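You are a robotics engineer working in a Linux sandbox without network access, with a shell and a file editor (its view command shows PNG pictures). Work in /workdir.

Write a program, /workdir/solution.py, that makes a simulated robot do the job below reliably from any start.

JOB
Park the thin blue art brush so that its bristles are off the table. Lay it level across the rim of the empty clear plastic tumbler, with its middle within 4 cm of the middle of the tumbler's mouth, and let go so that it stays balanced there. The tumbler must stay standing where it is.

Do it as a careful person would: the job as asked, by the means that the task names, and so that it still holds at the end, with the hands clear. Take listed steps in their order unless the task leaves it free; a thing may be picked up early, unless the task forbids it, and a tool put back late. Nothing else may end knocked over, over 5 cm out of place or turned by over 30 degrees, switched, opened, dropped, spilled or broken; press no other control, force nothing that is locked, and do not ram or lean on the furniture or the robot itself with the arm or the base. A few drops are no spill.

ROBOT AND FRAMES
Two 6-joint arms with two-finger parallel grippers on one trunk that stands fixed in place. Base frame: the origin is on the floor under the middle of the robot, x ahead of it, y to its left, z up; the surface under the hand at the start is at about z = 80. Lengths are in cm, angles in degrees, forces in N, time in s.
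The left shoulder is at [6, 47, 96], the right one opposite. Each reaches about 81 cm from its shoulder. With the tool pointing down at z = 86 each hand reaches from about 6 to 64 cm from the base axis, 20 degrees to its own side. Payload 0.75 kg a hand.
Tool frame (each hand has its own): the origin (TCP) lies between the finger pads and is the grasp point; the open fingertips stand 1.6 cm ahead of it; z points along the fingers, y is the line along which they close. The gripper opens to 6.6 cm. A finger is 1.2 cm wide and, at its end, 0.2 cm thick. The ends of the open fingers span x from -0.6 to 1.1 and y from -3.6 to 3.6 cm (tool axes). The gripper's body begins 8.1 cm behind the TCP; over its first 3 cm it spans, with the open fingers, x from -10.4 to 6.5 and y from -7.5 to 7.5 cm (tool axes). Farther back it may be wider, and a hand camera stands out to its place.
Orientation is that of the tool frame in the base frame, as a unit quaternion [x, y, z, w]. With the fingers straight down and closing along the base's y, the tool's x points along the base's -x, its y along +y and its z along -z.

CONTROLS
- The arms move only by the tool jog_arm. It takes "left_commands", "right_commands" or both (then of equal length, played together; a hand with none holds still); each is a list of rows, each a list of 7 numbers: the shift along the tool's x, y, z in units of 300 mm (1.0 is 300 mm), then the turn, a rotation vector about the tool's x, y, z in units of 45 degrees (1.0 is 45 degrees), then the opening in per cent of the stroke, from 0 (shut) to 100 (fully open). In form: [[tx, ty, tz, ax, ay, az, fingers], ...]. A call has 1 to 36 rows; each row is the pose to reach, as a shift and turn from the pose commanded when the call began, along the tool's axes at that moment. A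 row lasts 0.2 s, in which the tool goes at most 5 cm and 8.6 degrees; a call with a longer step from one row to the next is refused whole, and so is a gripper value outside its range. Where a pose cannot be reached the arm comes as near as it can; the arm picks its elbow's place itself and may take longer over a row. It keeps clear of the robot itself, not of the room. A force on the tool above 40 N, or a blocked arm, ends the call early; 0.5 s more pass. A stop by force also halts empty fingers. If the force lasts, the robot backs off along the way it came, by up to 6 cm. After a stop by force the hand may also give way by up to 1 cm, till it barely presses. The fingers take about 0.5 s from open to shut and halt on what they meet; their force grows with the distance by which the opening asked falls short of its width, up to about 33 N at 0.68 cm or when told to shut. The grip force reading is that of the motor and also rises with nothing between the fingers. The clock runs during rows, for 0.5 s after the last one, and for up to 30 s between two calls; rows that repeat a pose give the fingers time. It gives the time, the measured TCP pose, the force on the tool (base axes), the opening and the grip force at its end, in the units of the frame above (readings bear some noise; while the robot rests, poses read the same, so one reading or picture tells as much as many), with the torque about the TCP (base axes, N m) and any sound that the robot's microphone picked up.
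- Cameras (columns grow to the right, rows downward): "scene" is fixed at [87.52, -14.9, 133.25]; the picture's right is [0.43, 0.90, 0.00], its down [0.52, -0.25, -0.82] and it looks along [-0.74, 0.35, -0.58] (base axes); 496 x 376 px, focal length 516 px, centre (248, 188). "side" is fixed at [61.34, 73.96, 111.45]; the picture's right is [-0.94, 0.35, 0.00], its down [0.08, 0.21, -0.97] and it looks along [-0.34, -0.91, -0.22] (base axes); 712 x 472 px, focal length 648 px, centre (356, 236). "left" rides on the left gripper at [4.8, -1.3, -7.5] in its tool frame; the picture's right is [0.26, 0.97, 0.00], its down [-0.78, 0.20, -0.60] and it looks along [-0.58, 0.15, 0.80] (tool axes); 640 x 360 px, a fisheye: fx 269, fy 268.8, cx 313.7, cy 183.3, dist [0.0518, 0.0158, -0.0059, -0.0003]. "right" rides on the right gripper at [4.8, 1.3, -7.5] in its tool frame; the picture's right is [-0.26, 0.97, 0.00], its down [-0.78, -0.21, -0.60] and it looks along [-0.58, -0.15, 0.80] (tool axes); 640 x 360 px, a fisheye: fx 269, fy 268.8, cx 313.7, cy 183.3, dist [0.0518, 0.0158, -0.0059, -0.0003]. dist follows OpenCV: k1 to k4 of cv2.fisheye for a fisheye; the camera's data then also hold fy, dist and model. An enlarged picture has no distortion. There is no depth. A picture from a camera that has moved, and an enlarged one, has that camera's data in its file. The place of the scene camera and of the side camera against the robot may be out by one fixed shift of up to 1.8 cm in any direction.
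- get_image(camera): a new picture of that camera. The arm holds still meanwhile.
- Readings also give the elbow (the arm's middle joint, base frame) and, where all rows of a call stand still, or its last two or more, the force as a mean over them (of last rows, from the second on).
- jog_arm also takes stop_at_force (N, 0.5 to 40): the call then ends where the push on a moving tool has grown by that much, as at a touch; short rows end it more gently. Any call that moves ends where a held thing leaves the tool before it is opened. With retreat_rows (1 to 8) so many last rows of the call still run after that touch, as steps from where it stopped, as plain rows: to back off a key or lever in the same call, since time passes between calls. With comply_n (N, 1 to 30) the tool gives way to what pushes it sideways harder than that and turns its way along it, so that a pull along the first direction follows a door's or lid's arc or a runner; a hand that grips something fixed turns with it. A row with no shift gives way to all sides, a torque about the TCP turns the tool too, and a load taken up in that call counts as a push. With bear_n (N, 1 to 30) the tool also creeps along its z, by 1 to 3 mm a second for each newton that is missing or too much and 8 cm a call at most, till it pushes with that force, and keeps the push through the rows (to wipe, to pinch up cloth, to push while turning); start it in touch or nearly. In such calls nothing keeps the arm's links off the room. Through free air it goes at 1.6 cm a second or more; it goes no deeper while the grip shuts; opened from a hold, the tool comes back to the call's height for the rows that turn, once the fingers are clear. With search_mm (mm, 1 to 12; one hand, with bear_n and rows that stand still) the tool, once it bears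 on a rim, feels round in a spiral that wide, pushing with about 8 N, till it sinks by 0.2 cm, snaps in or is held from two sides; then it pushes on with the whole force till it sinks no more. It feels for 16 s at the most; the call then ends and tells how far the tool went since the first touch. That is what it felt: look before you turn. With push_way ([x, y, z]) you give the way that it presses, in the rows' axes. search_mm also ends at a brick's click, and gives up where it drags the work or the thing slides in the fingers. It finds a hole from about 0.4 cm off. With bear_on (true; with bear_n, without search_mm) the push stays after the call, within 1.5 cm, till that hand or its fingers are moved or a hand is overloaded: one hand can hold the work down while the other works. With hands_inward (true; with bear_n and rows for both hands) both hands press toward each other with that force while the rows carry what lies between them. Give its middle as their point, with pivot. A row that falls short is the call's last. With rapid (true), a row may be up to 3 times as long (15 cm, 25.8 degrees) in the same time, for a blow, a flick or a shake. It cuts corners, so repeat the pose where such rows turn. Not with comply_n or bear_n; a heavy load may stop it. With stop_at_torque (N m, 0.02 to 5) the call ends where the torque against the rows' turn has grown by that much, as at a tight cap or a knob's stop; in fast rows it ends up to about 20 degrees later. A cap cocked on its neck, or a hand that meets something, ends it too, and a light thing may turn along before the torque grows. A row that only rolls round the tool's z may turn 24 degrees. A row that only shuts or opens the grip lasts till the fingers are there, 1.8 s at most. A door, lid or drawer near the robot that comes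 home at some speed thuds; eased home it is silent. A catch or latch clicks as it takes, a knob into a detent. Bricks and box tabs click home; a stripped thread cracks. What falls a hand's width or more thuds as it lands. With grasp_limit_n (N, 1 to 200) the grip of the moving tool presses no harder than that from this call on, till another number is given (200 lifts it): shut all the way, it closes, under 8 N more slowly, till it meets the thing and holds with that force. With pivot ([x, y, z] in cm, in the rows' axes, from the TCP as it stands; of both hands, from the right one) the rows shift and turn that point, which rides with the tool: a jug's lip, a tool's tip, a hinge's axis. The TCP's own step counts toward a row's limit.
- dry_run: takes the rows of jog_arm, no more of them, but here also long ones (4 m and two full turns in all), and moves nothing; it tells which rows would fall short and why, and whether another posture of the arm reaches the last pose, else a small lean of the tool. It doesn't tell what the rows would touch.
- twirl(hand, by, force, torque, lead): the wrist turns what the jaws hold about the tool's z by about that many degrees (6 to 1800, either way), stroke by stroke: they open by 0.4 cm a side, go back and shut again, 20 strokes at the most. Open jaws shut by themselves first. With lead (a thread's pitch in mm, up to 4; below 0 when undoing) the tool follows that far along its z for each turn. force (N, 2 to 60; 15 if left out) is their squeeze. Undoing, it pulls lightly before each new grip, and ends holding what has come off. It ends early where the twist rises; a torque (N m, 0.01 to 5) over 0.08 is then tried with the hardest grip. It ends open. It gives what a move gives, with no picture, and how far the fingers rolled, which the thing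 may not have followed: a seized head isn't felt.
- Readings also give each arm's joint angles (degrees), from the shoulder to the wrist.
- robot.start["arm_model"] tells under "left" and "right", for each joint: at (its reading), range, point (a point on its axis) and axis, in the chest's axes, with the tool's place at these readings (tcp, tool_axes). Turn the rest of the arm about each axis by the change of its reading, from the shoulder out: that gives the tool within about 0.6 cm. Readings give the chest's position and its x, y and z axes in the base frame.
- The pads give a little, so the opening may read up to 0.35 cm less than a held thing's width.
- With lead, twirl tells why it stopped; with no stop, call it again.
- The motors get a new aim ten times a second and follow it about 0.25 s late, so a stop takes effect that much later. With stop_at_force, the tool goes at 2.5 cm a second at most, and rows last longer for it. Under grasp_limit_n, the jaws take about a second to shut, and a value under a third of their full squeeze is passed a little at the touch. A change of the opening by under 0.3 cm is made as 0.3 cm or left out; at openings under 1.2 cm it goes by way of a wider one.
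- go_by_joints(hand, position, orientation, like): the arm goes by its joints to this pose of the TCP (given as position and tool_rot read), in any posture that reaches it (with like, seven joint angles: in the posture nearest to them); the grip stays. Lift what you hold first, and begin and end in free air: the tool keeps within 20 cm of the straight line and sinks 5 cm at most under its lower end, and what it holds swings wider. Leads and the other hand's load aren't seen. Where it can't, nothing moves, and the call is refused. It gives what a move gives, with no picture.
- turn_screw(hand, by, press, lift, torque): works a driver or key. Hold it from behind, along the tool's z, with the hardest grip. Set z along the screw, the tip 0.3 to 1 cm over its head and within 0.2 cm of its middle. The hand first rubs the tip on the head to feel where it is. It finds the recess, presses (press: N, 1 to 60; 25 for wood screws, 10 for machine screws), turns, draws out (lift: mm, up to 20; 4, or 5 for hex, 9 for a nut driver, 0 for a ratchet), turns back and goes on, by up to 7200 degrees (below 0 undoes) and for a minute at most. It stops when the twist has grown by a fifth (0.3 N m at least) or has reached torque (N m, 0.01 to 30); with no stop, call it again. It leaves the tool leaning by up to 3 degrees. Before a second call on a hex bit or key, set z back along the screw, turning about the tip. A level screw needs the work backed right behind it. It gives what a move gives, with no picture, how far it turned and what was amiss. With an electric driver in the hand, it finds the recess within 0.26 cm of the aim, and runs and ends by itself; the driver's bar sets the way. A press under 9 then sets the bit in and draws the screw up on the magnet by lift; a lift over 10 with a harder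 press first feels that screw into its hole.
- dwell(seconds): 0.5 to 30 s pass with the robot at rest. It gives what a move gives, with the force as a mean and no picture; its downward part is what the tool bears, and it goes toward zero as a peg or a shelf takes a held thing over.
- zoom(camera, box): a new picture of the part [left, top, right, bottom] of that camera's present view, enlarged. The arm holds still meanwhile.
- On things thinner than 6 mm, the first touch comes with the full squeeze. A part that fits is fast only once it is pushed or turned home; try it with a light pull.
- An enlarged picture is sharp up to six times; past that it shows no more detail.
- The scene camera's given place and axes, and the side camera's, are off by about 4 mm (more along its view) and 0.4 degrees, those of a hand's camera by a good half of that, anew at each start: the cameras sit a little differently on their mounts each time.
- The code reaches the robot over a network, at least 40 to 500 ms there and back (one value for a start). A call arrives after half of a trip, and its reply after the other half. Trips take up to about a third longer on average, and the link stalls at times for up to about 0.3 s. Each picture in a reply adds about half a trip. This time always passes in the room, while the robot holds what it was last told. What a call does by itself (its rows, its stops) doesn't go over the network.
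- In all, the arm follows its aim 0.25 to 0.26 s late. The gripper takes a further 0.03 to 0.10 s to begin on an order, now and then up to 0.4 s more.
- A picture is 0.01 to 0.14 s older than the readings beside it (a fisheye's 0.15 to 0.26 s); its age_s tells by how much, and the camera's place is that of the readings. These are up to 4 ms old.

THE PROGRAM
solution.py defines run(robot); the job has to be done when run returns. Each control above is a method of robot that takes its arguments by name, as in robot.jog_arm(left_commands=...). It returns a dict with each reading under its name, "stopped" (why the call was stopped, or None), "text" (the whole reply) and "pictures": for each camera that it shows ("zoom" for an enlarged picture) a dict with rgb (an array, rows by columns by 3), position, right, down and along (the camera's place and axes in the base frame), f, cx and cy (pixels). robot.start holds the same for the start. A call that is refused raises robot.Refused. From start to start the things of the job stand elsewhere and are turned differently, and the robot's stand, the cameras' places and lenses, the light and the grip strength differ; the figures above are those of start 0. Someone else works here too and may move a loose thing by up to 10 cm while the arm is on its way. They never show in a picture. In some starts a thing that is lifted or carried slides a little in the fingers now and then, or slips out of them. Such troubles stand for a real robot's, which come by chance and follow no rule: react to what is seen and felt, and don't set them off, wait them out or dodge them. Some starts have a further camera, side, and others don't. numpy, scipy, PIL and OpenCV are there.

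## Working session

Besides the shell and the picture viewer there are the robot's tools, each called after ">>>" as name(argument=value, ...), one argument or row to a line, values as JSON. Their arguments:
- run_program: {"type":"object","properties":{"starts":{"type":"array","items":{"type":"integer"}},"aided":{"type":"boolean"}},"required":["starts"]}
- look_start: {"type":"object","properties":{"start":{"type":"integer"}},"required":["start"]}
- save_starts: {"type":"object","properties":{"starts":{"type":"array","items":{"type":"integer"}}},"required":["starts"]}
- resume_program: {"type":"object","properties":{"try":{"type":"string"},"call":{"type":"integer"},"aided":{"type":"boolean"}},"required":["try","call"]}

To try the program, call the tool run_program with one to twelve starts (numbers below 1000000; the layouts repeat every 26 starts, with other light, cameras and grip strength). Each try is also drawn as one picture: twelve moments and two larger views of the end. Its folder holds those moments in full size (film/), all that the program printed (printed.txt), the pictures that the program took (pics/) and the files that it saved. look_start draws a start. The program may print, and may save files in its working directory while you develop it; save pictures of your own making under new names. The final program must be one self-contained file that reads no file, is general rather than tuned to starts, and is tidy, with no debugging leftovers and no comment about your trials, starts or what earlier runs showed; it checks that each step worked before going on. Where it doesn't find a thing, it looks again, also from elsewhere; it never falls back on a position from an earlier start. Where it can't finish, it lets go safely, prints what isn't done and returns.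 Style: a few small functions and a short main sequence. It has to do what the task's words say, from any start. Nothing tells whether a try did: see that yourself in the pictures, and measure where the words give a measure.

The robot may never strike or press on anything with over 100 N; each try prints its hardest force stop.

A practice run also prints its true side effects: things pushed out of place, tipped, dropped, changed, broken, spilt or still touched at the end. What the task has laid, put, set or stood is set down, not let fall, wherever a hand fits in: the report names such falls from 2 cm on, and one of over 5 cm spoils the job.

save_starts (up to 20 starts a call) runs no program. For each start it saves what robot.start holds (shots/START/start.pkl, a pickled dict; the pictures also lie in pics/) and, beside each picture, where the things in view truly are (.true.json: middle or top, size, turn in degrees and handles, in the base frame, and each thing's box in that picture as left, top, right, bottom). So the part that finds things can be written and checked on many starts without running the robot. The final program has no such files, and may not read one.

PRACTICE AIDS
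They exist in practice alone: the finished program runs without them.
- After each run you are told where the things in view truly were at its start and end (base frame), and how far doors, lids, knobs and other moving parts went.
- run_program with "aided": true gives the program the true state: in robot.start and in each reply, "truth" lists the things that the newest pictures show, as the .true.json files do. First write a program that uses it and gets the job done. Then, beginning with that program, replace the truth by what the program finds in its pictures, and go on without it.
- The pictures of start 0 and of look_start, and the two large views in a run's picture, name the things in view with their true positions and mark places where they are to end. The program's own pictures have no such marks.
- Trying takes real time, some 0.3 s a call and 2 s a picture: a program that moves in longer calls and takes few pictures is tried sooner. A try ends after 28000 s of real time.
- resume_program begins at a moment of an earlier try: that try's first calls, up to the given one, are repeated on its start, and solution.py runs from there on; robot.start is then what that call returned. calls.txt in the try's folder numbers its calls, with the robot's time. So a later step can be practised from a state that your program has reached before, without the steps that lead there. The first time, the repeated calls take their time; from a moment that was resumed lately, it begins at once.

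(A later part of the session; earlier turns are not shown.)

```bash
cd /workdir && python3 rep.py 011; grep -h "closed" runs/011_*/out.txt
```

```text
011_start15 off 0.3 z 87.7 Tmove 0.0 t76 surv 1 high 1 grasp 1 carry 1 lay 7 rests 2 G 5 -5 C 9 -5 Tmin 0.44 | Done: the brush lies across th
011_start16 off 0.8 z 87.7 Tmove 0.1 t76 surv 1 high 1 grasp 1 carry 1 lay 4 rests 2 G -5 0 C -4 -0 Tmin 0.72 | Done: the brush lies across th
011_start18 off 0.5 z 87.7 Tmove 0.0 t78 surv 1 high 1 grasp 1 carry 1 lay 3 rests 2 G 0 0 C -18 -0 Tmin 0.66 | Done: the brush lies across th
011_start20 off 0.3 z 87.7 Tmove 0.0 t104 surv 4 high 2 grasp 2 carry 1 lay 3 rests 2 G -15 5,-15 -5 C -12 -5 Tmin 0.57 | Done: the brush lies across th
011_start21 off 0.4 z 87.7 Tmove 0.0 t96 surv 3 high 2 grasp 2 carry 1 lay 4 rests 2 G 0 0,0 0 C 0 0 Tmin 0.67 | Done: the brush lies across th
011_start23 off 1.4 z 87.7 Tmove 0.1 t73 surv 1 high 1 grasp 1 carry 1 lay 6 rests 2 G -5 -15 C -6 -15 Tmin 0.59 | Done: the brush lies across th
011_start24 off 0.3 z 87.7 Tmove 0.0 t77 surv 1 high 1 grasp 1 carry 1 lay 4 rests 2 G 0 0 C 0 0 Tmin 0.59 | Done: the brush lies across th
011_start25 off 1.1 z 87.7 Tmove 0.0 t68 surv 1 high 1 grasp 1 carry 1 lay 4 rests 2 G 0 0 C -22 0 Tmin 0.63 | Done: the brush lies across th
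011_start26 off 0.4 z 87.7 Tmove 0.0 t136 surv 8 high 2 grasp 2 carry 1 lay 4 rests 2 G 0 0,0 0 C 4 0 Tmin 0.61 | Done: the brush lies across th
011_start27 off 0.8 z 87.7 Tmove 0.0 t85 surv 1 high 1 grasp 1 carry 1 lay 4 rests 2 G 0 0 C -22 -0 Tmin 0.60 | Done: the brush lies across th
011_start29 off 0.1 z 87.7 Tmove 0.2 t107 surv 2 high 2 grasp 2 carry 1 lay 7 rests 2 G 0 0,-20 5 C -6 5 Tmin 0.64 | Done: the brush lies across th
011_start30 off 1.1 z 87.7 Tmove 0.0 t76 surv 1 high 1 grasp 1 carry 1 lay 4 rests 2 G 0 0 C 10 -0 Tmin 0.64 | Done: the brush lies across th
  # closed (0.32 5.00) (-0.15 9.00) 0.95
  # closed (0.19 0.00) (-0.08 1.50) 0.95
  # closed (0.60 0.00) (0.52 0.38) 0.77
  # closed (0.25 5.00) (-1.08 10.38) 0.85
  # closed (0.54 -0.00) (0.34 1.37) 0.95
  # closed (-1.16 15.00) (-1.33 18.00) 0.65
  # closed (0.13 -0.00) (-0.22 0.87) 0.58
  # closed (-0.30 -0.00) (-0.18 -0.00) 0.75
  # closed (0.19 -0.00) (-0.21 0.25) 0.62
  # closed (0.32 0.00) (-0.12 0.75) 0.95
  # closed (2.71 -5.00) (2.12 0.87) 0.81
  # closed (-0.03 0.00) (0.54 0.00) 0.87
```

```bash
cd /workdir && cat build.sh && cat src/a_vision.py
```

```text
#!/bin/bash
cd /workdir
if [ "$1" = final ]; then cat src/a_vision.py src/b_hand.py src/c_main.py | grep -vE '^\s+note\(' > solution.py
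else cat src/a_vision.py src/b_hand.py src/c_main.py src/z_dev.py > solution.py; fi
"""Lay the thin blue art brush level across the rim of the empty clear tumbler."""
from collections import namedtuple

import cv2
import numpy as np
from scipy.spatial.transform import Rotation

# Lengths are in cm and angles in degrees.
TABLE_Z = 80.0
UP = np.array([0.0, 0.0, 1.0])
WORK_MIDDLE, WORK_REACH = np.array([40.0, 0.0, TABLE_Z]), (22, 32)

# The tumbler shows as four bright rings: (radius, height), from the rim down to the foot.
RINGS = ((4.63, 7.14), (4.36, 6.23), (4.19, 5.67), (2.83, 0.17))
RIM_HEIGHT, RIM_RADIUS, FOOT_RADIUS = 7.3, 4.75, 2.95

# Places along the brush, from its middle toward the bristles.
HANDLE_END, FERRULE_START, BRISTLE_START, BRISTLE_TIP = -11.3, 5.3, 8.4, 11.3
BALANCE_POINT = 0.5
BRUSH_RADIUS = 0.45

Brush = namedtuple("Brush", "middle way score")      # way points to the bristles
Tumbler = namedtuple("Tumbler", "mouth axis score")
Hold = namedtuple("Hold", "place dip")               # where along the brush the fingers are, and its angle in them


# ---------------------------------------------------------------- pictures

def unit(v):
    return v / np.linalg.norm(v, axis=-1, keepdims=True)


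def heading(degrees):
    return np.array([np.cos(np.radians(degrees)), np.sin(np.radians(degrees)), 0.0])


def bearing(v):
    return np.degrees(np.arctan2(v[1], v[0]))


def camera_axes(cam):
    return np.array([cam["right"], cam["down"], cam["along"]], np.float32)


def project(cam, points):
    """Pixel columns and rows of points of the base frame."""
    seen = (points - cam["position"]).astype(np.float32) @ camera_axes(cam).T
    x, y, z = seen[..., 0], seen[..., 1], seen[..., 2]
    if cam.get("model") == "fisheye":
        r = np.hypot(x, y) + 1e-6
        t = np.arctan2(r, z)
        scale = t * (1 + sum(float(k) * t ** (2 * i + 2) for i, k in enumerate(cam["dist"]))) / r
    else:
        scale = 1 / np.maximum(z, 1e-2)
    return (float(cam["cx"]) - 0.5 + float(cam["f"]) * scale * x,
            float(cam["cy"]) - 0.5 + float(cam.get("fy", cam["f"])) * scale * y)


def sample(image, cam, points):
    """The image's values at an array (n, m, 3) of points; zero outside the picture."""
    parts = [points[i:i + 8000] for i in range(0, len(points), 8000)]
    return np.concatenate([cv2.remap(image, *project(cam, p), cv2.INTER_LINEAR) for p in parts])


def lattice(*axes):
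    return np.stack(np.meshgrid(*axes, indexing="ij"), -1).reshape(-1, len(axes))


def span(half, step):
    n = int(round(half / step))
    return np.arange(-n, n + 1) * step


def climb(score, start, steps, rounds=4):
    """Pattern search for the best of a vectorised score; returns (place, score)."""
    moves = lattice(*[(0, -s, s) if s else (0,) for s in steps])
    best = np.array(start, float)
    for size in 0.5 ** np.arange(rounds):
        for _ in range(8):
            values = score(best + moves * size)
            best = best + moves[values.argmax()] * size
            if values.argmax() == 0:
                break
    return best, float(values.max())


def peaks(places, values, apart, count):
    """The best few places that lie apart from each other."""
    values, found = values.copy(), []
    for _ in range(count):
        found.append(places[values.argmax()])
        values[np.linalg.norm(places - found[-1], axis=1) < apart] = -np.inf
    return found


# ---------------------------------------------------------------- the tumbler

def ring_points(poses, rings, count):
    """Points on the rings for poses (mouth x, y, z, slope of the axis in x and y)."""
    axis = unit(np.c_[poses[:, 3:5], np.ones(len(poses))])
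    first = unit(np.cross([0.0, 1.0, 0.0], axis))
    turn = np.linspace(0, 2 * np.pi, count, endpoint=False)
    shape = np.vstack([np.c_[r * np.cos(turn), r * np.sin(turn), np.full(count, h - RIM_HEIGHT)]
                       for r, h in rings])
    return poses[:, None, :3] + shape @ np.stack([first, np.cross(axis, first), axis], 1)


def bright_lines(cam, pixels_per_cm):
    """Map of thin pale lines, less the clutter about them."""
    grey = cv2.GaussianBlur(cam["rgb"].min(2).astype(np.float32), (0, 0), max(0.6, 0.04 * pixels_per_cm))
    size = 2 * max(2, int(0.25 * pixels_per_cm)) + 1
    disc = cv2.getStructuringElement(cv2.MORPH_ELLIPSE, (size, size))
    lines = np.tanh(cv2.morphologyEx(grey, cv2.MORPH_TOPHAT, disc) / 25)
    return lines - cv2.GaussianBlur(lines, (0, 0), size)


def ring_cover(cam, pose, pixels_per_cm):
    """The share of the rim and foot rings along which the picture shows a pale line."""
    grey = cv2.GaussianBlur(cam["rgb"].min(2).astype(np.float32), (0, 0), 0.7)
    pixels = np.dstack(project(cam, ring_points(pose[None], RINGS[::3], 90).reshape(2, 90, 3)))
    along = unit(np.roll(pixels, -1, 1) - np.roll(pixels, 1, 1))
    aside = along[..., ::-1] * np.float32([1, -1]) * float(max(2.0, 0.2 * pixels_per_cm))
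    on, left, right = (cv2.remap(grey, pixels + k * aside, None, cv2.INTER_LINEAR) for k in (0, 1, -1))
    return float(np.mean(on - np.maximum(left, right) > 4))


def find_tumbler(cam, near, reach):
    """The best fit of the tumbler's rings within reach (x, y) of a place on the table."""
    on_hand = cam.get("model") == "fisheye"
    mouth = np.array([near[0], near[1], TABLE_Z + RIM_HEIGHT])
    pixels_per_cm = cam["f"] / np.linalg.norm(mouth - cam["position"])
    sharp = bright_lines(cam, pixels_per_cm)
    soft = cv2.GaussianBlur(sharp, (0, 0), 0.12 * pixels_per_cm)

    def match(image, rings, count):
        return lambda poses: sample(image, cam, ring_points(poses, rings, count)).mean(1)

    # A hand's camera is tilted by some degrees, which shifts the foot against the rim.
    poses = np.r_[mouth, 0, 0] + lattice(span(reach[0], 0.3), span(reach[1], 0.3),
                                         span(0.8 if on_hand else 0, 0.4), [0], [0])
    rough = match(soft, RINGS[:3] if on_hand else RINGS, 32)(poses)
    tilts = lattice([0], [0], [0], span(0.14 * on_hand, 0.02), span(0.14 * on_hand, 0.02))
    fits = []
    for pose in peaks(poses, rough, 0.7, 6):
        pose = pose + tilts[match(soft, RINGS[3:], 48)(pose + tilts).argmax()]
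        steps = (0.15, 0.15, 0.3, 0.015 * on_hand, 0.015 * on_hand)
        fits.append(climb(match(sharp, RINGS[:1] + RINGS + RINGS[3:], 72), pose, steps))
    pose = max(fits, key=lambda fit: fit[1])[0]
    return Tumbler(pose[:3], unit(np.r_[pose[3:], 1.0]), ring_cover(cam, pose, pixels_per_cm))


# ---------------------------------------------------------------- the brush

def colour_maps(cam):
    """How deep blue and how orange each pixel is, and a layer of ones."""
    r, g, b = cv2.split(cam["rgb"].astype(np.float32))
    return cv2.merge([b - np.maximum(r, g), np.minimum(r - b, 3 * (r - g)), np.ones_like(r)])


def find_brush(cam, near, reach, z=TABLE_Z + BRUSH_RADIUS):
    """The best fit of the brush, lying level at height z, within reach (x, y) of a place."""
    cell = 0.2 if max(reach) > 8 else 0.125
    ticks = span(np.hypot(*reach) + BRISTLE_TIP + 1, cell)
    n = len(ticks)
    plane = lattice(ticks + near[0], ticks + near[1], [z]).reshape(n, n, 3).transpose(1, 0, 2)
    view = cv2.GaussianBlur(sample(colour_maps(cam), cam, plane), (0, 0), 0.14 / cell)
    s = span(BRISTLE_TIP + 1.5, cell)
    handle = 1.0 * ((s > HANDLE_END) & (s < FERRULE_START))
    bristles = 1.0 * ((s > BRISTLE_START) & (s < BRISTLE_TIP))
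    across = np.ones((int(2.2 / cell) | 1, 1), np.uint8)
    best = Brush(None, None, -np.inf)
    for yaw in np.arange(0, 180, 1.5):
        dx, dy = (ticks * heading(yaw)[i] + ticks[:, None] * heading(yaw + 90)[i] for i in (0, 1))
        allowed = (abs(dx) <= reach[0]) & (abs(dy) <= reach[1])
        turn = cv2.getRotationMatrix2D(((n - 1) / 2, (n - 1) / 2), yaw, 1)
        blue, orange, seen = cv2.split(cv2.warpAffine(view, turn, (n, n)))
        seen = cv2.erode(seen, across) > 0.99
        blue = seen * np.tanh(np.maximum(cv2.morphologyEx(blue, cv2.MORPH_TOPHAT, across) - 4, 0) / 18)
        orange = seen * np.clip(np.minimum(orange, cv2.morphologyEx(orange, cv2.MORPH_TOPHAT, across)) / 45, 0, 1)
        for sign in (1, -1):
            def along(image, weights):
                return cv2.filter2D(image, -1, cell * weights[None, ::sign], borderType=cv2.BORDER_CONSTANT)
            stem = along(blue, 2 * handle - 1) - 0.15 * along(seen.astype(np.float32), handle)
            tuft = along(orange, 1.5 * bristles - 0.5)
            score = allowed * np.maximum(stem, 0) * (0.3 + 0.7 * np.clip(tuft / 2.9, 0, 1))
            i = score.argmax()
            if score.flat[i] > best.score:
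                middle = np.array([near[0] + dx.flat[i], near[1] + dy.flat[i], z])
                best = Brush(middle, sign * heading(yaw), float(score.flat[i]))
    return best


def held_way(dip):
    """Direction of the held brush in tool axes; with no dip it is square to the fingers."""
    return np.stack([-np.cos(np.radians(dip)), 0 * dip, np.sin(np.radians(dip))], -1)


def find_held_brush(cam, grip_point, rotation, hold):
    """How the brush lies in the fingers, by its ferrule and bristles; returns (hold, score)."""
    r, g, b = cv2.split(cv2.GaussianBlur(cam["rgb"].astype(np.float32), (0, 0), 0.8))
    colours = np.clip(cv2.merge([(b - np.maximum(r, g)) / 25, (np.minimum(r - g, g - b) - 8) / 12]), 0, 1)
    s = np.arange(2.5, 13, 0.1)

    def part(start, end):
        inside = (s > start) & (s < end)
        return inside / inside.sum()

    handle = part(2.5, FERRULE_START) - part(FERRULE_START, BRISTLE_START)
    bristles = part(BRISTLE_START, BRISTLE_TIP) - (part(BRISTLE_START - 1.5, BRISTLE_START) + part(BRISTLE_TIP, 13)) / 2

    def match(poses):
        place, dip, skew = poses.T
        ways = rotation.apply(held_way(dip) + np.outer(np.radians(skew), [0, 1, 0]))
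        seen = sample(colours, cam, grip_point + (s - place[:, None])[..., None] * ways[:, None])
        blue, orange = seen[..., 0] @ handle, seen[..., 1] @ bristles
        return np.minimum(blue, orange) / 2 + (blue + orange) / 4

    def score(poses):
        return match(poses) - abs(poses - [*hold, 0]) @ [0.04, 0.008, 0.01]

    poses = [*hold, 0] + lattice(span(4, 0.25), span(24, 2), span(5, 1))
    best, _ = climb(score, poses[score(poses).argmax()], (0.15, 1, 0.5))
    return Hold(*best[:2]), float(match(best[None])[0])
```

```bash
cd /workdir && cat src/b_hand.py
```

```text
# ---------------------------------------------------------------- the hands

GRIP_DEPTH = 1.15           # a brush taken off the table lies this far ahead of the TCP
WRIST_TO_GRIP = 21.15
ARM_LENGTH, EASY_REACH, FULL_REACH = 60.6, 58.5, 59.7      # shoulder to wrist
TWIST_LIMIT = 172
LAG, ANGLE_LAG = 1.8, 4.0   # the most by which the soft joints trail their command
STROKE = 6.6
CLEAR_Z = TABLE_Z + RIM_HEIGHT + 6.0


def wrap(degrees):
    return (degrees + 180) % 360 - 180


def orientation(angles):
    """Tool orientation for (yaw, roll, pitch). The fingers point down, the camera looks
    toward yaw, roll leans the hand about that direction and pitch dips it."""
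    return Rotation.from_euler("ZXY", np.asarray(angles, float) + [0, 0, 180], degrees=True)


class Hand:
    """One arm, steered by its grip point and by (yaw, roll, pitch)."""

    def __init__(self, robot, side):
        self.robot, self.side = robot, side
        self.shoulder = np.add(robot.start["chest position"], robot.start["arm_model"][side]["point"][1])
        self.read(robot.start)
        cam = robot.start["pictures"][side]
        self.tool_in_camera = camera_axes(cam) @ self.rotation.as_matrix()
        self.point_in_camera = camera_axes(cam) @ (self.point - cam["position"])
        self.opening = STROKE
        self.aim, self.angles = self.measured()

    def read(self, reply):
        self.rotation = Rotation.from_quat(reply[self.side + "_tool_rot"])
        self.point = reply[self.side + "_position"] + self.rotation.apply([0, 0, GRIP_DEPTH])
        self.holding = 0.45 < reply[self.side + "_finger_gap"] < 1.2

    def look(self):
        """A picture from the hand's camera, which also tells where the hand has settled."""
        cam = self.robot.get_image(camera=self.side)["pictures"][self.side]
        self.rotation = Rotation.from_matrix(camera_axes(cam).T @ self.tool_in_camera)
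        self.point = cam["position"] + camera_axes(cam).T @ self.point_in_camera
        return cam

    def measured(self):
        angles = (self.rotation * orientation([0, 0, 0]).inv()).as_euler("ZXY", degrees=True)
        return self.point.copy(), self.unwound(self.point, angles)

    def unwound(self, point, angles):
        """The same angles, with the yaw that the wrist reaches without passing its stop."""
        turn = orientation(angles)
        twist = self.posture(point, turn)[1][0]
        outward = bearing(point - WRIST_TO_GRIP * turn.apply(UP) - self.shoulder)
        return np.array([outward + twist + wrap(angles[0] - outward - twist), angles[1], angles[2]])

    def posture(self, points, turns):
        """The arm's stretch and the twist of its last joint at these poses."""
        _, closing, fingers = turns.as_matrix().reshape(-1, 3, 3).transpose(2, 0, 1)
        arm = points - WRIST_TO_GRIP * fingers - self.shoulder
        stretch = np.linalg.norm(arm, axis=1)
        slope = np.arcsin(arm[:, 2] / stretch) - np.arccos(np.minimum(stretch / ARM_LENGTH, 1))
        forearm = unit(arm * [1, 1, 0]) + np.tan(slope)[:, None] * UP
        hinge = np.cross(forearm, fingers)
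        twist = np.arctan2(np.sum(np.cross(closing, hinge) * fingers, 1), np.sum(closing * hinge, 1))
        return stretch, np.degrees(twist)

    def strain(self, points, turns):
        """How far these poses lie beyond the easy reach or the wrist's stop."""
        stretch, twist = self.posture(points, turns)
        return np.maximum(stretch - EASY_REACH, 0) + np.maximum(abs(twist) - TWIST_LIMIT, 0)

    def within_reach(self, point, turn):
        arm = point - WRIST_TO_GRIP * turn.apply(UP) - self.shoulder
        excess = np.hypot(*arm[:2]) - np.sqrt(FULL_REACH ** 2 - arm[2] ** 2)
        return point - max(excess, 0) * unit(arm * [1, 1, 0])

    def play(self, poses, **options):
        """Send poses (grip point, angles, opening) as rows; False if the call was stopped."""
        start = orientation(self.angles)
        rows = []
        for point, angles, opening in poses:
            turn = start.inv() * orientation(angles)
            shift = start.inv().apply(point - self.aim) + GRIP_DEPTH * (UP - turn.apply(UP))
            rows.append([*(shift / 30), *(turn.as_rotvec(degrees=True) / 45), 100 * opening / STROKE])
        try:
            reply = self.robot.jog_arm(**{self.side + "_commands": np.array(rows).tolist()}, **options)
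        except self.robot.Refused as refusal:
            print("A move was refused:", refusal)
            return False
        self.read(reply)
        point, angles, self.opening = poses[-1]
        self.aim, self.angles = self.measured()
        if not reply["stopped"]:
            self.aim += np.clip(point - self.aim, -LAG, LAG)
            self.angles += np.clip(wrap(angles - self.angles), -ANGLE_LAG, ANGLE_LAG)
        return not reply["stopped"]

    def move(self, point, angles=None, opening=None, step=3.0):
        """Go straight to a pose, at most step cm a row."""
        angles = self.angles if angles is None else self.unwound(point, angles)
        opening = self.opening if opening is None else opening
        for _ in range(4):
            count = int(max(np.linalg.norm(point - self.aim) / step, np.abs(angles - self.angles).sum() / 8)) + 1
            path = np.linspace([self.aim, self.angles], [point, angles], count + 1)[1:21]
            if not self.play([(self.within_reach(p, orientation(a)), a, opening) for p, a in path]):
                return False
            if count == len(path):
                return True
        return False

    def rise(self):
        """Go straight up until the hand is clear of the things on the table."""
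        for _ in range(3):
            if self.point[2] < CLEAR_Z - LAG - 0.2:
                self.move(np.r_[self.aim[:2], CLEAR_Z], step=1.5)

    def travel(self, point, angles, opening=None):
        self.rise()
        return self.move(point, angles, opening)

    def grip(self, *openings, **options):
        """Pass through these openings, one a row, while the hand stands still."""
        return self.play([(self.aim, self.angles, o) for o in openings], **options)

    def touch_down(self):
        """Creep straight down until the hand bears lightly on the table; False if it meets nothing."""
        way = orientation(self.angles).inv().apply(-UP).tolist()
        for _ in range(4):
            before = self.point[2]
            self.grip(*[self.opening] * 6, bear_n=5, push_way=way)
            self.aim[2] = self.point[2] - LAG / 2
            if before - self.point[2] < 0.2:
                return True
        return False

    def park(self):
        place = np.array([24.0, 0.85 * self.shoulder[1], TABLE_Z + 24])
        if np.linalg.norm(self.aim - place) > 3:
            self.travel(place, [0, 0, 0], STROKE)


# ---------------------------------------------------------------- choosing poses

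GRASP_OPENING = 3.0
Grasp = namedtuple("Grasp", "point angles cost")


def gripper_outline():
    """Points on the half-open fingers, the camera and the body, from the grip point in tool axes."""
    tip = 1.6 - GRIP_DEPTH
    fingers = [(sx * (0.6 + 0.3 * h), sy * (GRASP_OPENING / 2 + 0.2 + 0.4 * h), tip - h)
               for h in (0, 2, 4, 5.5, 7) for sx in (-1, 0, 1) for sy in (-1, 1)]
    body = [(x, y, tip - 9.7) for x, ys in ((-10.4, (-2.5, 2.5)), (-6.5, (-2.5, 2.5)),
                                            (-3, (-7.5, 0, 7.5)), (3, (-7.5, 0, 7.5))) for y in ys]
    camera = [(x, y, tip - 8.6) for x in (4, 6.5) for y in (-2.8, 0, 2.8)]
    return np.array(fingers + body + camera)


def clearance(points, tumbler):
    """Distance of points from the tumbler, taken as a solid cone."""
    above = points[..., 2] - (TABLE_Z + RIM_HEIGHT)
    radius = np.interp(above, [-RIM_HEIGHT, 0], [FOOT_RADIUS, RIM_RADIUS])
    aside = np.linalg.norm(points[..., :2] - tumbler.mouth[:2], axis=-1) - radius
    return np.where((above > 0) & (aside > 0), np.hypot(above, aside), np.maximum(above, aside))


def plan_grasp(hand, brush, tumbler):
    """The most upright grasp near the balance point that is in reach and clear of the tumbler."""
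    options = lattice(span(2, 1), span(10, 5), span(30, 5), span(25, 5))
    points = brush.middle + (BALANCE_POINT + options[:, :1]) * brush.way
    angles = options[:, 1:] + [bearing(brush.way), 0, 0]
    turns = orientation(angles)
    outline = np.vstack([gripper_outline() - back * UP for back in (0, 3, 6)])
    room = clearance(points[:, None] + outline @ turns.as_matrix().transpose(0, 2, 1), tumbler).min(1)
    twist = hand.posture(points, turns)[1]
    cost = (np.sum((options / [1.2, 6, 10, 15]) ** 2, 1) + 3 * np.maximum(2 - room, 0) ** 2
            + 10 * hand.strain(points, turns)
            + abs(twist - hand.posture(hand.aim, orientation(hand.angles))[1]) / 150)
    best = cost.argmin()
    return Grasp(points[best], angles[best], cost[best])


def plan_carry(hand, mouth, yaw, pitch):
    """Angles for holding the brush level over the mouth, with the least roll that reaches there."""
    point = np.r_[mouth[:2], CLEAR_Z]
    outward = bearing(point - hand.shoulder)
    angles = lattice(outward + span(165, 5), span(45, 1.5), [pitch])
    turned = abs(angles[:, 0] - outward - wrap(yaw - outward))
    toward_paint_cups = abs(np.cos(np.radians(angles[:, 0]))) > 0.8
    cost = ((angles[:, 1] / 13) ** 2 + turned / 150 + toward_paint_cups
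            + 20 * hand.strain(point, orientation(angles)))
    return angles[cost.argmin()], cost.min()


def choose_hand(hands, brush, tumbler):
    def effort(hand):
        grasp = plan_grasp(hand, brush, tumbler)
        return grasp.cost + plan_carry(hand, tumbler.mouth, grasp.angles[0], grasp.angles[2])[1]
    return min(hands, key=effort)
```

```bash
cd /workdir && cat src/c_main.py && cat src/z_dev.py && cat rep.py
```

```text
# ---------------------------------------------------------------- looking

BRUSH_SEEN, BRUSH_SURE = 2.8, 5.0
TUMBLER_SEEN, TUMBLER_SURE = 0.25, 0.55
HOLD_SEEN = 0.62


def fixed_views(robot):
    return (robot.get_image(camera=name)["pictures"][name]
            for name in ("scene", "side") if name in robot.start["pictures"])


def all_views(robot, hands):
    """Pictures of the table: from the fixed cameras, again with the arms aside, then from each hand."""
    yield from fixed_views(robot)
    for hand in hands:
        hand.park()
    yield from fixed_views(robot)
    for hand in hands:
        side = np.sign(hand.shoulder[1])
        hand.travel(np.array([30.0, 14 * side, TABLE_Z + 24]), [-35 * side, 0, 15], STROKE)
        cam = hand.look()
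        hand.park()
        yield cam


def better(a, b):
    return a if a and a.score >= b.score else b


def survey(robot, hands):
    """Find the brush on the table and the tumbler; None for what is not seen."""
    brush = tumbler = None
    for cam in all_views(robot, hands):
        if not tumbler or tumbler.score < TUMBLER_SURE:
            tumbler = better(tumbler, find_tumbler(cam, WORK_MIDDLE, WORK_REACH))
        if not brush or brush.score < BRUSH_SURE:
            brush = better(brush, find_brush(cam, WORK_MIDDLE, WORK_REACH))
        note("survey", brush, tumbler)
        if brush.score >= BRUSH_SURE and tumbler.score >= TUMBLER_SURE:
            break
    return brush if brush.score >= BRUSH_SEEN else None, tumbler if tumbler.score >= 0.4 else None


def find_again(robot, cam, tumbler):
    """The tumbler, wherever it stands now, from a hand's picture or the fixed cameras; or None."""
    found = find_tumbler(cam, tumbler.mouth, (4, 4))
    if found.score < TUMBLER_SURE:
        found = better(found, find_tumbler(cam, tumbler.mouth, (13, 13)))
    if found.score < TUMBLER_SURE:
        for view in fixed_views(robot):
            found = better(found, find_tumbler(view, WORK_MIDDLE, WORK_REACH))
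    return found if found.score >= 0.4 else None


def rests_on_rim(cam, tumbler):
    """Whether this picture shows the brush lying across the middle of the tumbler's mouth."""
    tumbler = find_tumbler(cam, tumbler.mouth, (5, 5))
    brush = find_brush(cam, tumbler.mouth, (6, 6), z=tumbler.mouth[2] + BRUSH_RADIUS)
    note("rests", tumbler, brush, brush.middle - tumbler.mouth)
    return (tumbler.score >= TUMBLER_SEEN and brush.score >= BRUSH_SEEN
            and np.linalg.norm(brush.middle - tumbler.mouth) < 3.8)


# ---------------------------------------------------------------- taking the brush

def backed_off(grasp, distance):
    return grasp.point - distance * orientation(grasp.angles).apply(UP)


def still_there(seen, brush, distance):
    return (seen.score >= BRUSH_SEEN and np.linalg.norm(seen.middle - brush.middle) < distance
            and seen.way @ brush.way > np.cos(np.radians(15)))


def hover_over_brush(robot, hand, brush, tumbler):
    """Go above the brush and measure it and the tumbler from there; the brush is None if it is lost."""
    for _ in range(3):
        grasp = plan_grasp(hand, brush, tumbler)
        hand.travel(backed_off(grasp, 15), grasp.angles, STROKE)
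        cam = hand.look()
        expected, brush = brush, find_brush(cam, brush.middle, (12, 12))
        tumbler = find_again(robot, cam, tumbler) or tumbler
        note("high", brush, tumbler)
        if still_there(brush, expected, 5):
            return brush, tumbler
        if brush.score < BRUSH_SEEN:
            break
    return None, tumbler


def straddle(hand, brush, grasp):
    """Bring the open fingertips down to the table on both sides of the brush; None if it has moved."""
    along = (grasp.point - brush.middle) @ brush.way
    hand.move(backed_off(grasp, 12), grasp.angles, GRASP_OPENING)
    hand.move(backed_off(grasp, 4))
    seen = find_brush(hand.look(), brush.middle, (3, 3))
    note("low", seen)
    if not still_there(seen, brush, 2.5):
        return None
    shift = seen.middle + along * seen.way + 1.5 * UP - hand.point
    hand.move(hand.aim + shift, step=1)
    hand.touch_down()
    brush = find_brush(hand.look(), seen.middle, (3, 3))
    off = hand.point - brush.middle - along * brush.way
    note("down", brush, off)
    return brush if still_there(brush, seen, 1.5) and abs(np.cross(off, brush.way)[2]) < 1.0 else None


def pick_up(hand, brush, grasp, tumbler):
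    """Grasp the brush and lift it clear; returns how it lies in the hand, or None."""
    note("grasp", grasp)
    brush = straddle(hand, brush, grasp)
    if brush:
        hand.grip(2.2, 1.4, 1.4)
        hand.touch_down()
        hand.grip(0, 0, 0, 0, grasp_limit_n=18)
    if not (brush and hand.holding):
        hand.grip(GRASP_OPENING)
        hand.move(hand.aim - 12 * orientation(hand.angles).apply(UP))
        return None
    hold = Hold((hand.point - brush.middle) @ brush.way, -hand.angles[2])
    seen, score = find_held_brush(hand.look(), hand.point, hand.rotation, hold)
    note("closed", hold, seen, score)
    hold = seen if score > HOLD_SEEN else hold
    along = np.clip((tumbler.mouth - brush.middle) @ brush.way, HANDLE_END, BRISTLE_TIP)
    away = (brush.middle + along * brush.way - tumbler.mouth) * [1, 1, 0]
    overhang = RIM_RADIUS + 2.5 - np.linalg.norm(away)
    if overhang > 0:
        hand.move(hand.aim + overhang * unit(away) + 3 * UP, step=1.5)
    hand.rise()
    return hold if hand.holding else None


# ---------------------------------------------------------------- laying it down

# The held brush against the rim: its height over it, its offset from the middle and its slope.
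Sight = namedtuple("Sight", "tumbler hold gap aside slope")
RESTING_HEIGHT = 0.7        # of the grip point over the rim, when the brush touches
FINGER_ROOM = 2.0           # how far from the middle of the mouth the fingers may go


def sight(hand, tumbler, hold):
    """How the held brush stands to the rim, by the hand's camera; None if either is lost."""
    cam = hand.look()
    tumbler = find_tumbler(cam, tumbler.mouth, (4, 4))
    seen, score = find_held_brush(cam, hand.point, hand.rotation, hold)
    if score > HOLD_SEEN and (abs(seen.place - hold.place) > 1 or abs(seen.dip - hold.dip) > 9):
        hold = seen
    way = hand.rotation.apply(held_way(hold.dip))
    off = hand.point - np.clip(hold.place, -FINGER_ROOM, FINGER_ROOM) * way - tumbler.mouth
    height = off @ tumbler.axis
    note("lay", tumbler, height - RESTING_HEIGHT, off - height * tumbler.axis, np.degrees(way @ tumbler.axis), seen, score)
    if not hand.holding or tumbler.score < TUMBLER_SEEN or abs(hold.place) > FINGER_ROOM + 2:
        return None
    return Sight(tumbler, hold, height - RESTING_HEIGHT, off - height * tumbler.axis,
                 np.degrees(np.arcsin(way @ tumbler.axis)))


def line_up(hand, seen):
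    """Centre and level the brush a little above the rim; returns the last sight of it."""
    for _ in range(5):
        if not seen or (seen.gap < 4.5 and np.linalg.norm(seen.aside) < 0.7 and abs(seen.slope) < 3):
            break
        hand.move(hand.aim - seen.aside - (seen.gap - 3.3) * UP, hand.angles + [0, 0, seen.slope], step=1)
        seen = sight(hand, seen.tumbler, seen.hold)
    return seen


def lower(hand, seen):
    """Lower the brush straight down by sight; True once it is on the rim."""
    for _ in range(7):
        if not seen or np.linalg.norm(seen.aside) > 1.8 or abs(seen.slope) > 9:
            break
        if seen.gap < 0.25:
            return True
        hand.move(hand.aim - (seen.gap - (0.7 if seen.gap > 1.5 else 0.05)) * UP, step=0.4)
        seen = sight(hand, seen.tumbler, seen.hold)
    return False


def lay_down(robot, hand, hold, tumbler):
    """Carry the brush over and lower it; returns the tumbler and whether the brush is on its rim."""
    for _ in range(3):
        angles, _ = plan_carry(hand, tumbler.mouth, hand.angles[0], hand.angles[2])
        note("carry", angles, hold)
        hand.travel(np.r_[tumbler.mouth[:2], CLEAR_Z], angles)
        seen = line_up(hand, sight(hand, tumbler, hold))
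        if lower(hand, seen):
            return seen.tumbler, True
        hand.rise()
        if not hand.holding:
            break
        tumbler = find_again(robot, hand.look(), tumbler) or tumbler
    return tumbler, False


def put_back(hand, grasp):
    """Set the brush down where it was taken from."""
    hand.travel(np.r_[grasp.point[:2], CLEAR_Z], grasp.angles)
    hand.move(grasp.point + 2 * UP, step=1.5)
    hand.touch_down()


def let_go(hand):
    hand.grip(0.5, 0.8, 1.1, 1.4, 1.8, 2.4, 3.0, 3.6, 3.6)
    note("opened", len(hand.look()))
    hand.rise()


def stays_on_rim(robot, hand, tumbler):
    """Take the hand away and check, from above and from the fixed cameras, that the brush is parked."""
    angles, _ = plan_carry(hand, tumbler.mouth, hand.angles[0], hand.angles[2])
    for back in (0, 4):
        hand.travel(tumbler.mouth + orientation(angles).apply([back, 0, -14]), angles, STROKE)
        from_above = rests_on_rim(hand.look(), tumbler)
        hand.park()
        if from_above == any(rests_on_rim(cam, tumbler) for cam in fixed_views(robot)):
            break
    return from_above


# ---------------------------------------------------------------- the job

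def park_brush(robot, hands, brush, tumbler):
    """One go at the whole job; True if the brush ends balanced on the rim."""
    hand = choose_hand(hands, brush, tumbler)
    hands[hand is hands[0]].park()
    brush, tumbler = hover_over_brush(robot, hand, brush, tumbler)
    grasp = brush and plan_grasp(hand, brush, tumbler)
    hold = grasp and pick_up(hand, brush, grasp, tumbler)
    if not hold:
        hand.park()
        return False
    tumbler, resting = lay_down(robot, hand, hold, tumbler)
    if hand.holding and not resting:
        put_back(hand, grasp)
    let_go(hand)
    return stays_on_rim(robot, hand, tumbler)


def run(robot):
    hands = [Hand(robot, "left"), Hand(robot, "right")]
    for _ in range(7):
        brush, tumbler = survey(robot, hands)
        if not (brush and tumbler):
            print("Not done: the %s was not found." % ("tumbler" if brush else "brush"))
            return
        if park_brush(robot, hands, brush, tumbler):
            print("Done: the brush lies across the tumbler's rim.")
            return
    print("Not done: the brush does not lie across the tumbler's rim.")


# ---- development only
import pickle as _pickle
_LOG = []
_OUT = open('out.txt', 'w')
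def _fmt(v):
    if isinstance(v, tuple): return '(' + ' '.join(_fmt(x) for x in v) + ')'
    if isinstance(v, np.ndarray): return '[' + ' '.join(f'{x:.2f}' for x in v.ravel()) + ']'
    if isinstance(v, (float, np.floating)): return f'{v:.2f}'
    return str(v)
def note(*a):
    print('  #', *[_fmt(x) for x in a], file=_OUT, flush=True)
    _LOG.append(('note', a[0], _fmt(tuple(a[1:]))))
class _Spy:
    def __init__(s, robot):
        s._r = robot; s.Refused = robot.Refused
        s.start = {k: v for k, v in robot.start.items() if k != 'truth'}
        _LOG.append(('start', {}, robot.start))
    def __getattr__(s, name):
        def call(**kw):
            r = getattr(s._r, name)(**kw); _LOG.append((name, kw, r))
            o = name
            if name == 'jog_arm':
                sd = 'left' if 'left_commands' in kw else 'right'
                o = f"{sd[0]} t{r['time']} n{len(kw[sd+'_commands'])} {r[sd+'_position']} gap {r[sd+'_finger_gap']} F{r[sd+'_contact_force']} j7 {r[sd+'_joint angles'][6]} {'bear' if 'bear_n' in kw else ''} {(r['stopped'] or '')[:90]} " + ' '.join(l[:120] for l in r['text'].split('\n') if not l.startswith(('left', 'right', 'time', 'chest', 'stopped')))
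            elif 'camera' in kw:
                o = '  img ' + kw['camera'] + ' ' + ' '.join(f"{t['name'][:3]} {t['centre']} y{t['yaw']} z{t['foot_top_z']}" for t in r.get('truth', []) if t['name'] in ('art brush', 'plastic tumbler') and t['centre'][0] < 63)
            print(o, file=_OUT, flush=True)
            return {k: v for k, v in r.items() if k != 'truth'}
        return call
_run = run
def run(robot):
    try: _run(_Spy(robot))
    finally: _pickle.dump(_LOG, open('log.pkl', 'wb'))
import sys,glob,re; from data import *
for d in sorted(glob.glob(f'runs/{sys.argv[1]}_start*'),key=lambda p:int(p.split('start')[1])):
    L=pickle.load(open(d+'/log.pkl','rb'))
    tr=[r['truth'] for n,k,r in L if n in('get_image','start') and 'truth' in r]
    B=[b for b in (thing(t,'art brush') for t in tr) if b]; T=[b for b in (thing(t,'plastic tumbler') for t in tr) if b]
    N=[(k,r) for n,k,r in L if n=='note']
    cnt=lambda x:sum(k==x for k,r in N)
    J=[r for n,k,r in L if n=='jog_arm']
    stops=[r['stopped'][:70] for r in J if r['stopped']]
    o=d[5:]
    if B: o+=' off %.1f z %.1f Tmove %.1f'%(np.linalg.norm(np.subtract(B[-1]['centre'],T[-1]['centre'])[:2]),B[-1]['centre'][2],np.linalg.norm(np.subtract(T[0]['centre'],T[-1]['centre'])))
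    o+=f" t{J[-1]['time']:.0f} surv {cnt('survey')} high {cnt('high')} grasp {cnt('grasp')} carry {cnt('carry')} lay {cnt('lay')} rests {cnt('rests')}"
    ang=lambda s,i:' '.join('%.0f'%float(x) for x in re.findall(r'\[(.*?)\]',s)[i].split()[1:])
    o+=' G '+','.join(ang(r,1) for k,r in N if k=='grasp')+' C '+','.join(ang(r,0) for k,r in N if k=='carry')
    sc=[float(re.search(r'\] ([\d.]+)\)',r).group(1)) for k,r in N if k=='lay']
    if sc: o+=' Tmin %.2f'%min(sc)
    o+=' | '+open(d+'/printed.txt').read().strip()[:30]
    print(o,*stops)
```

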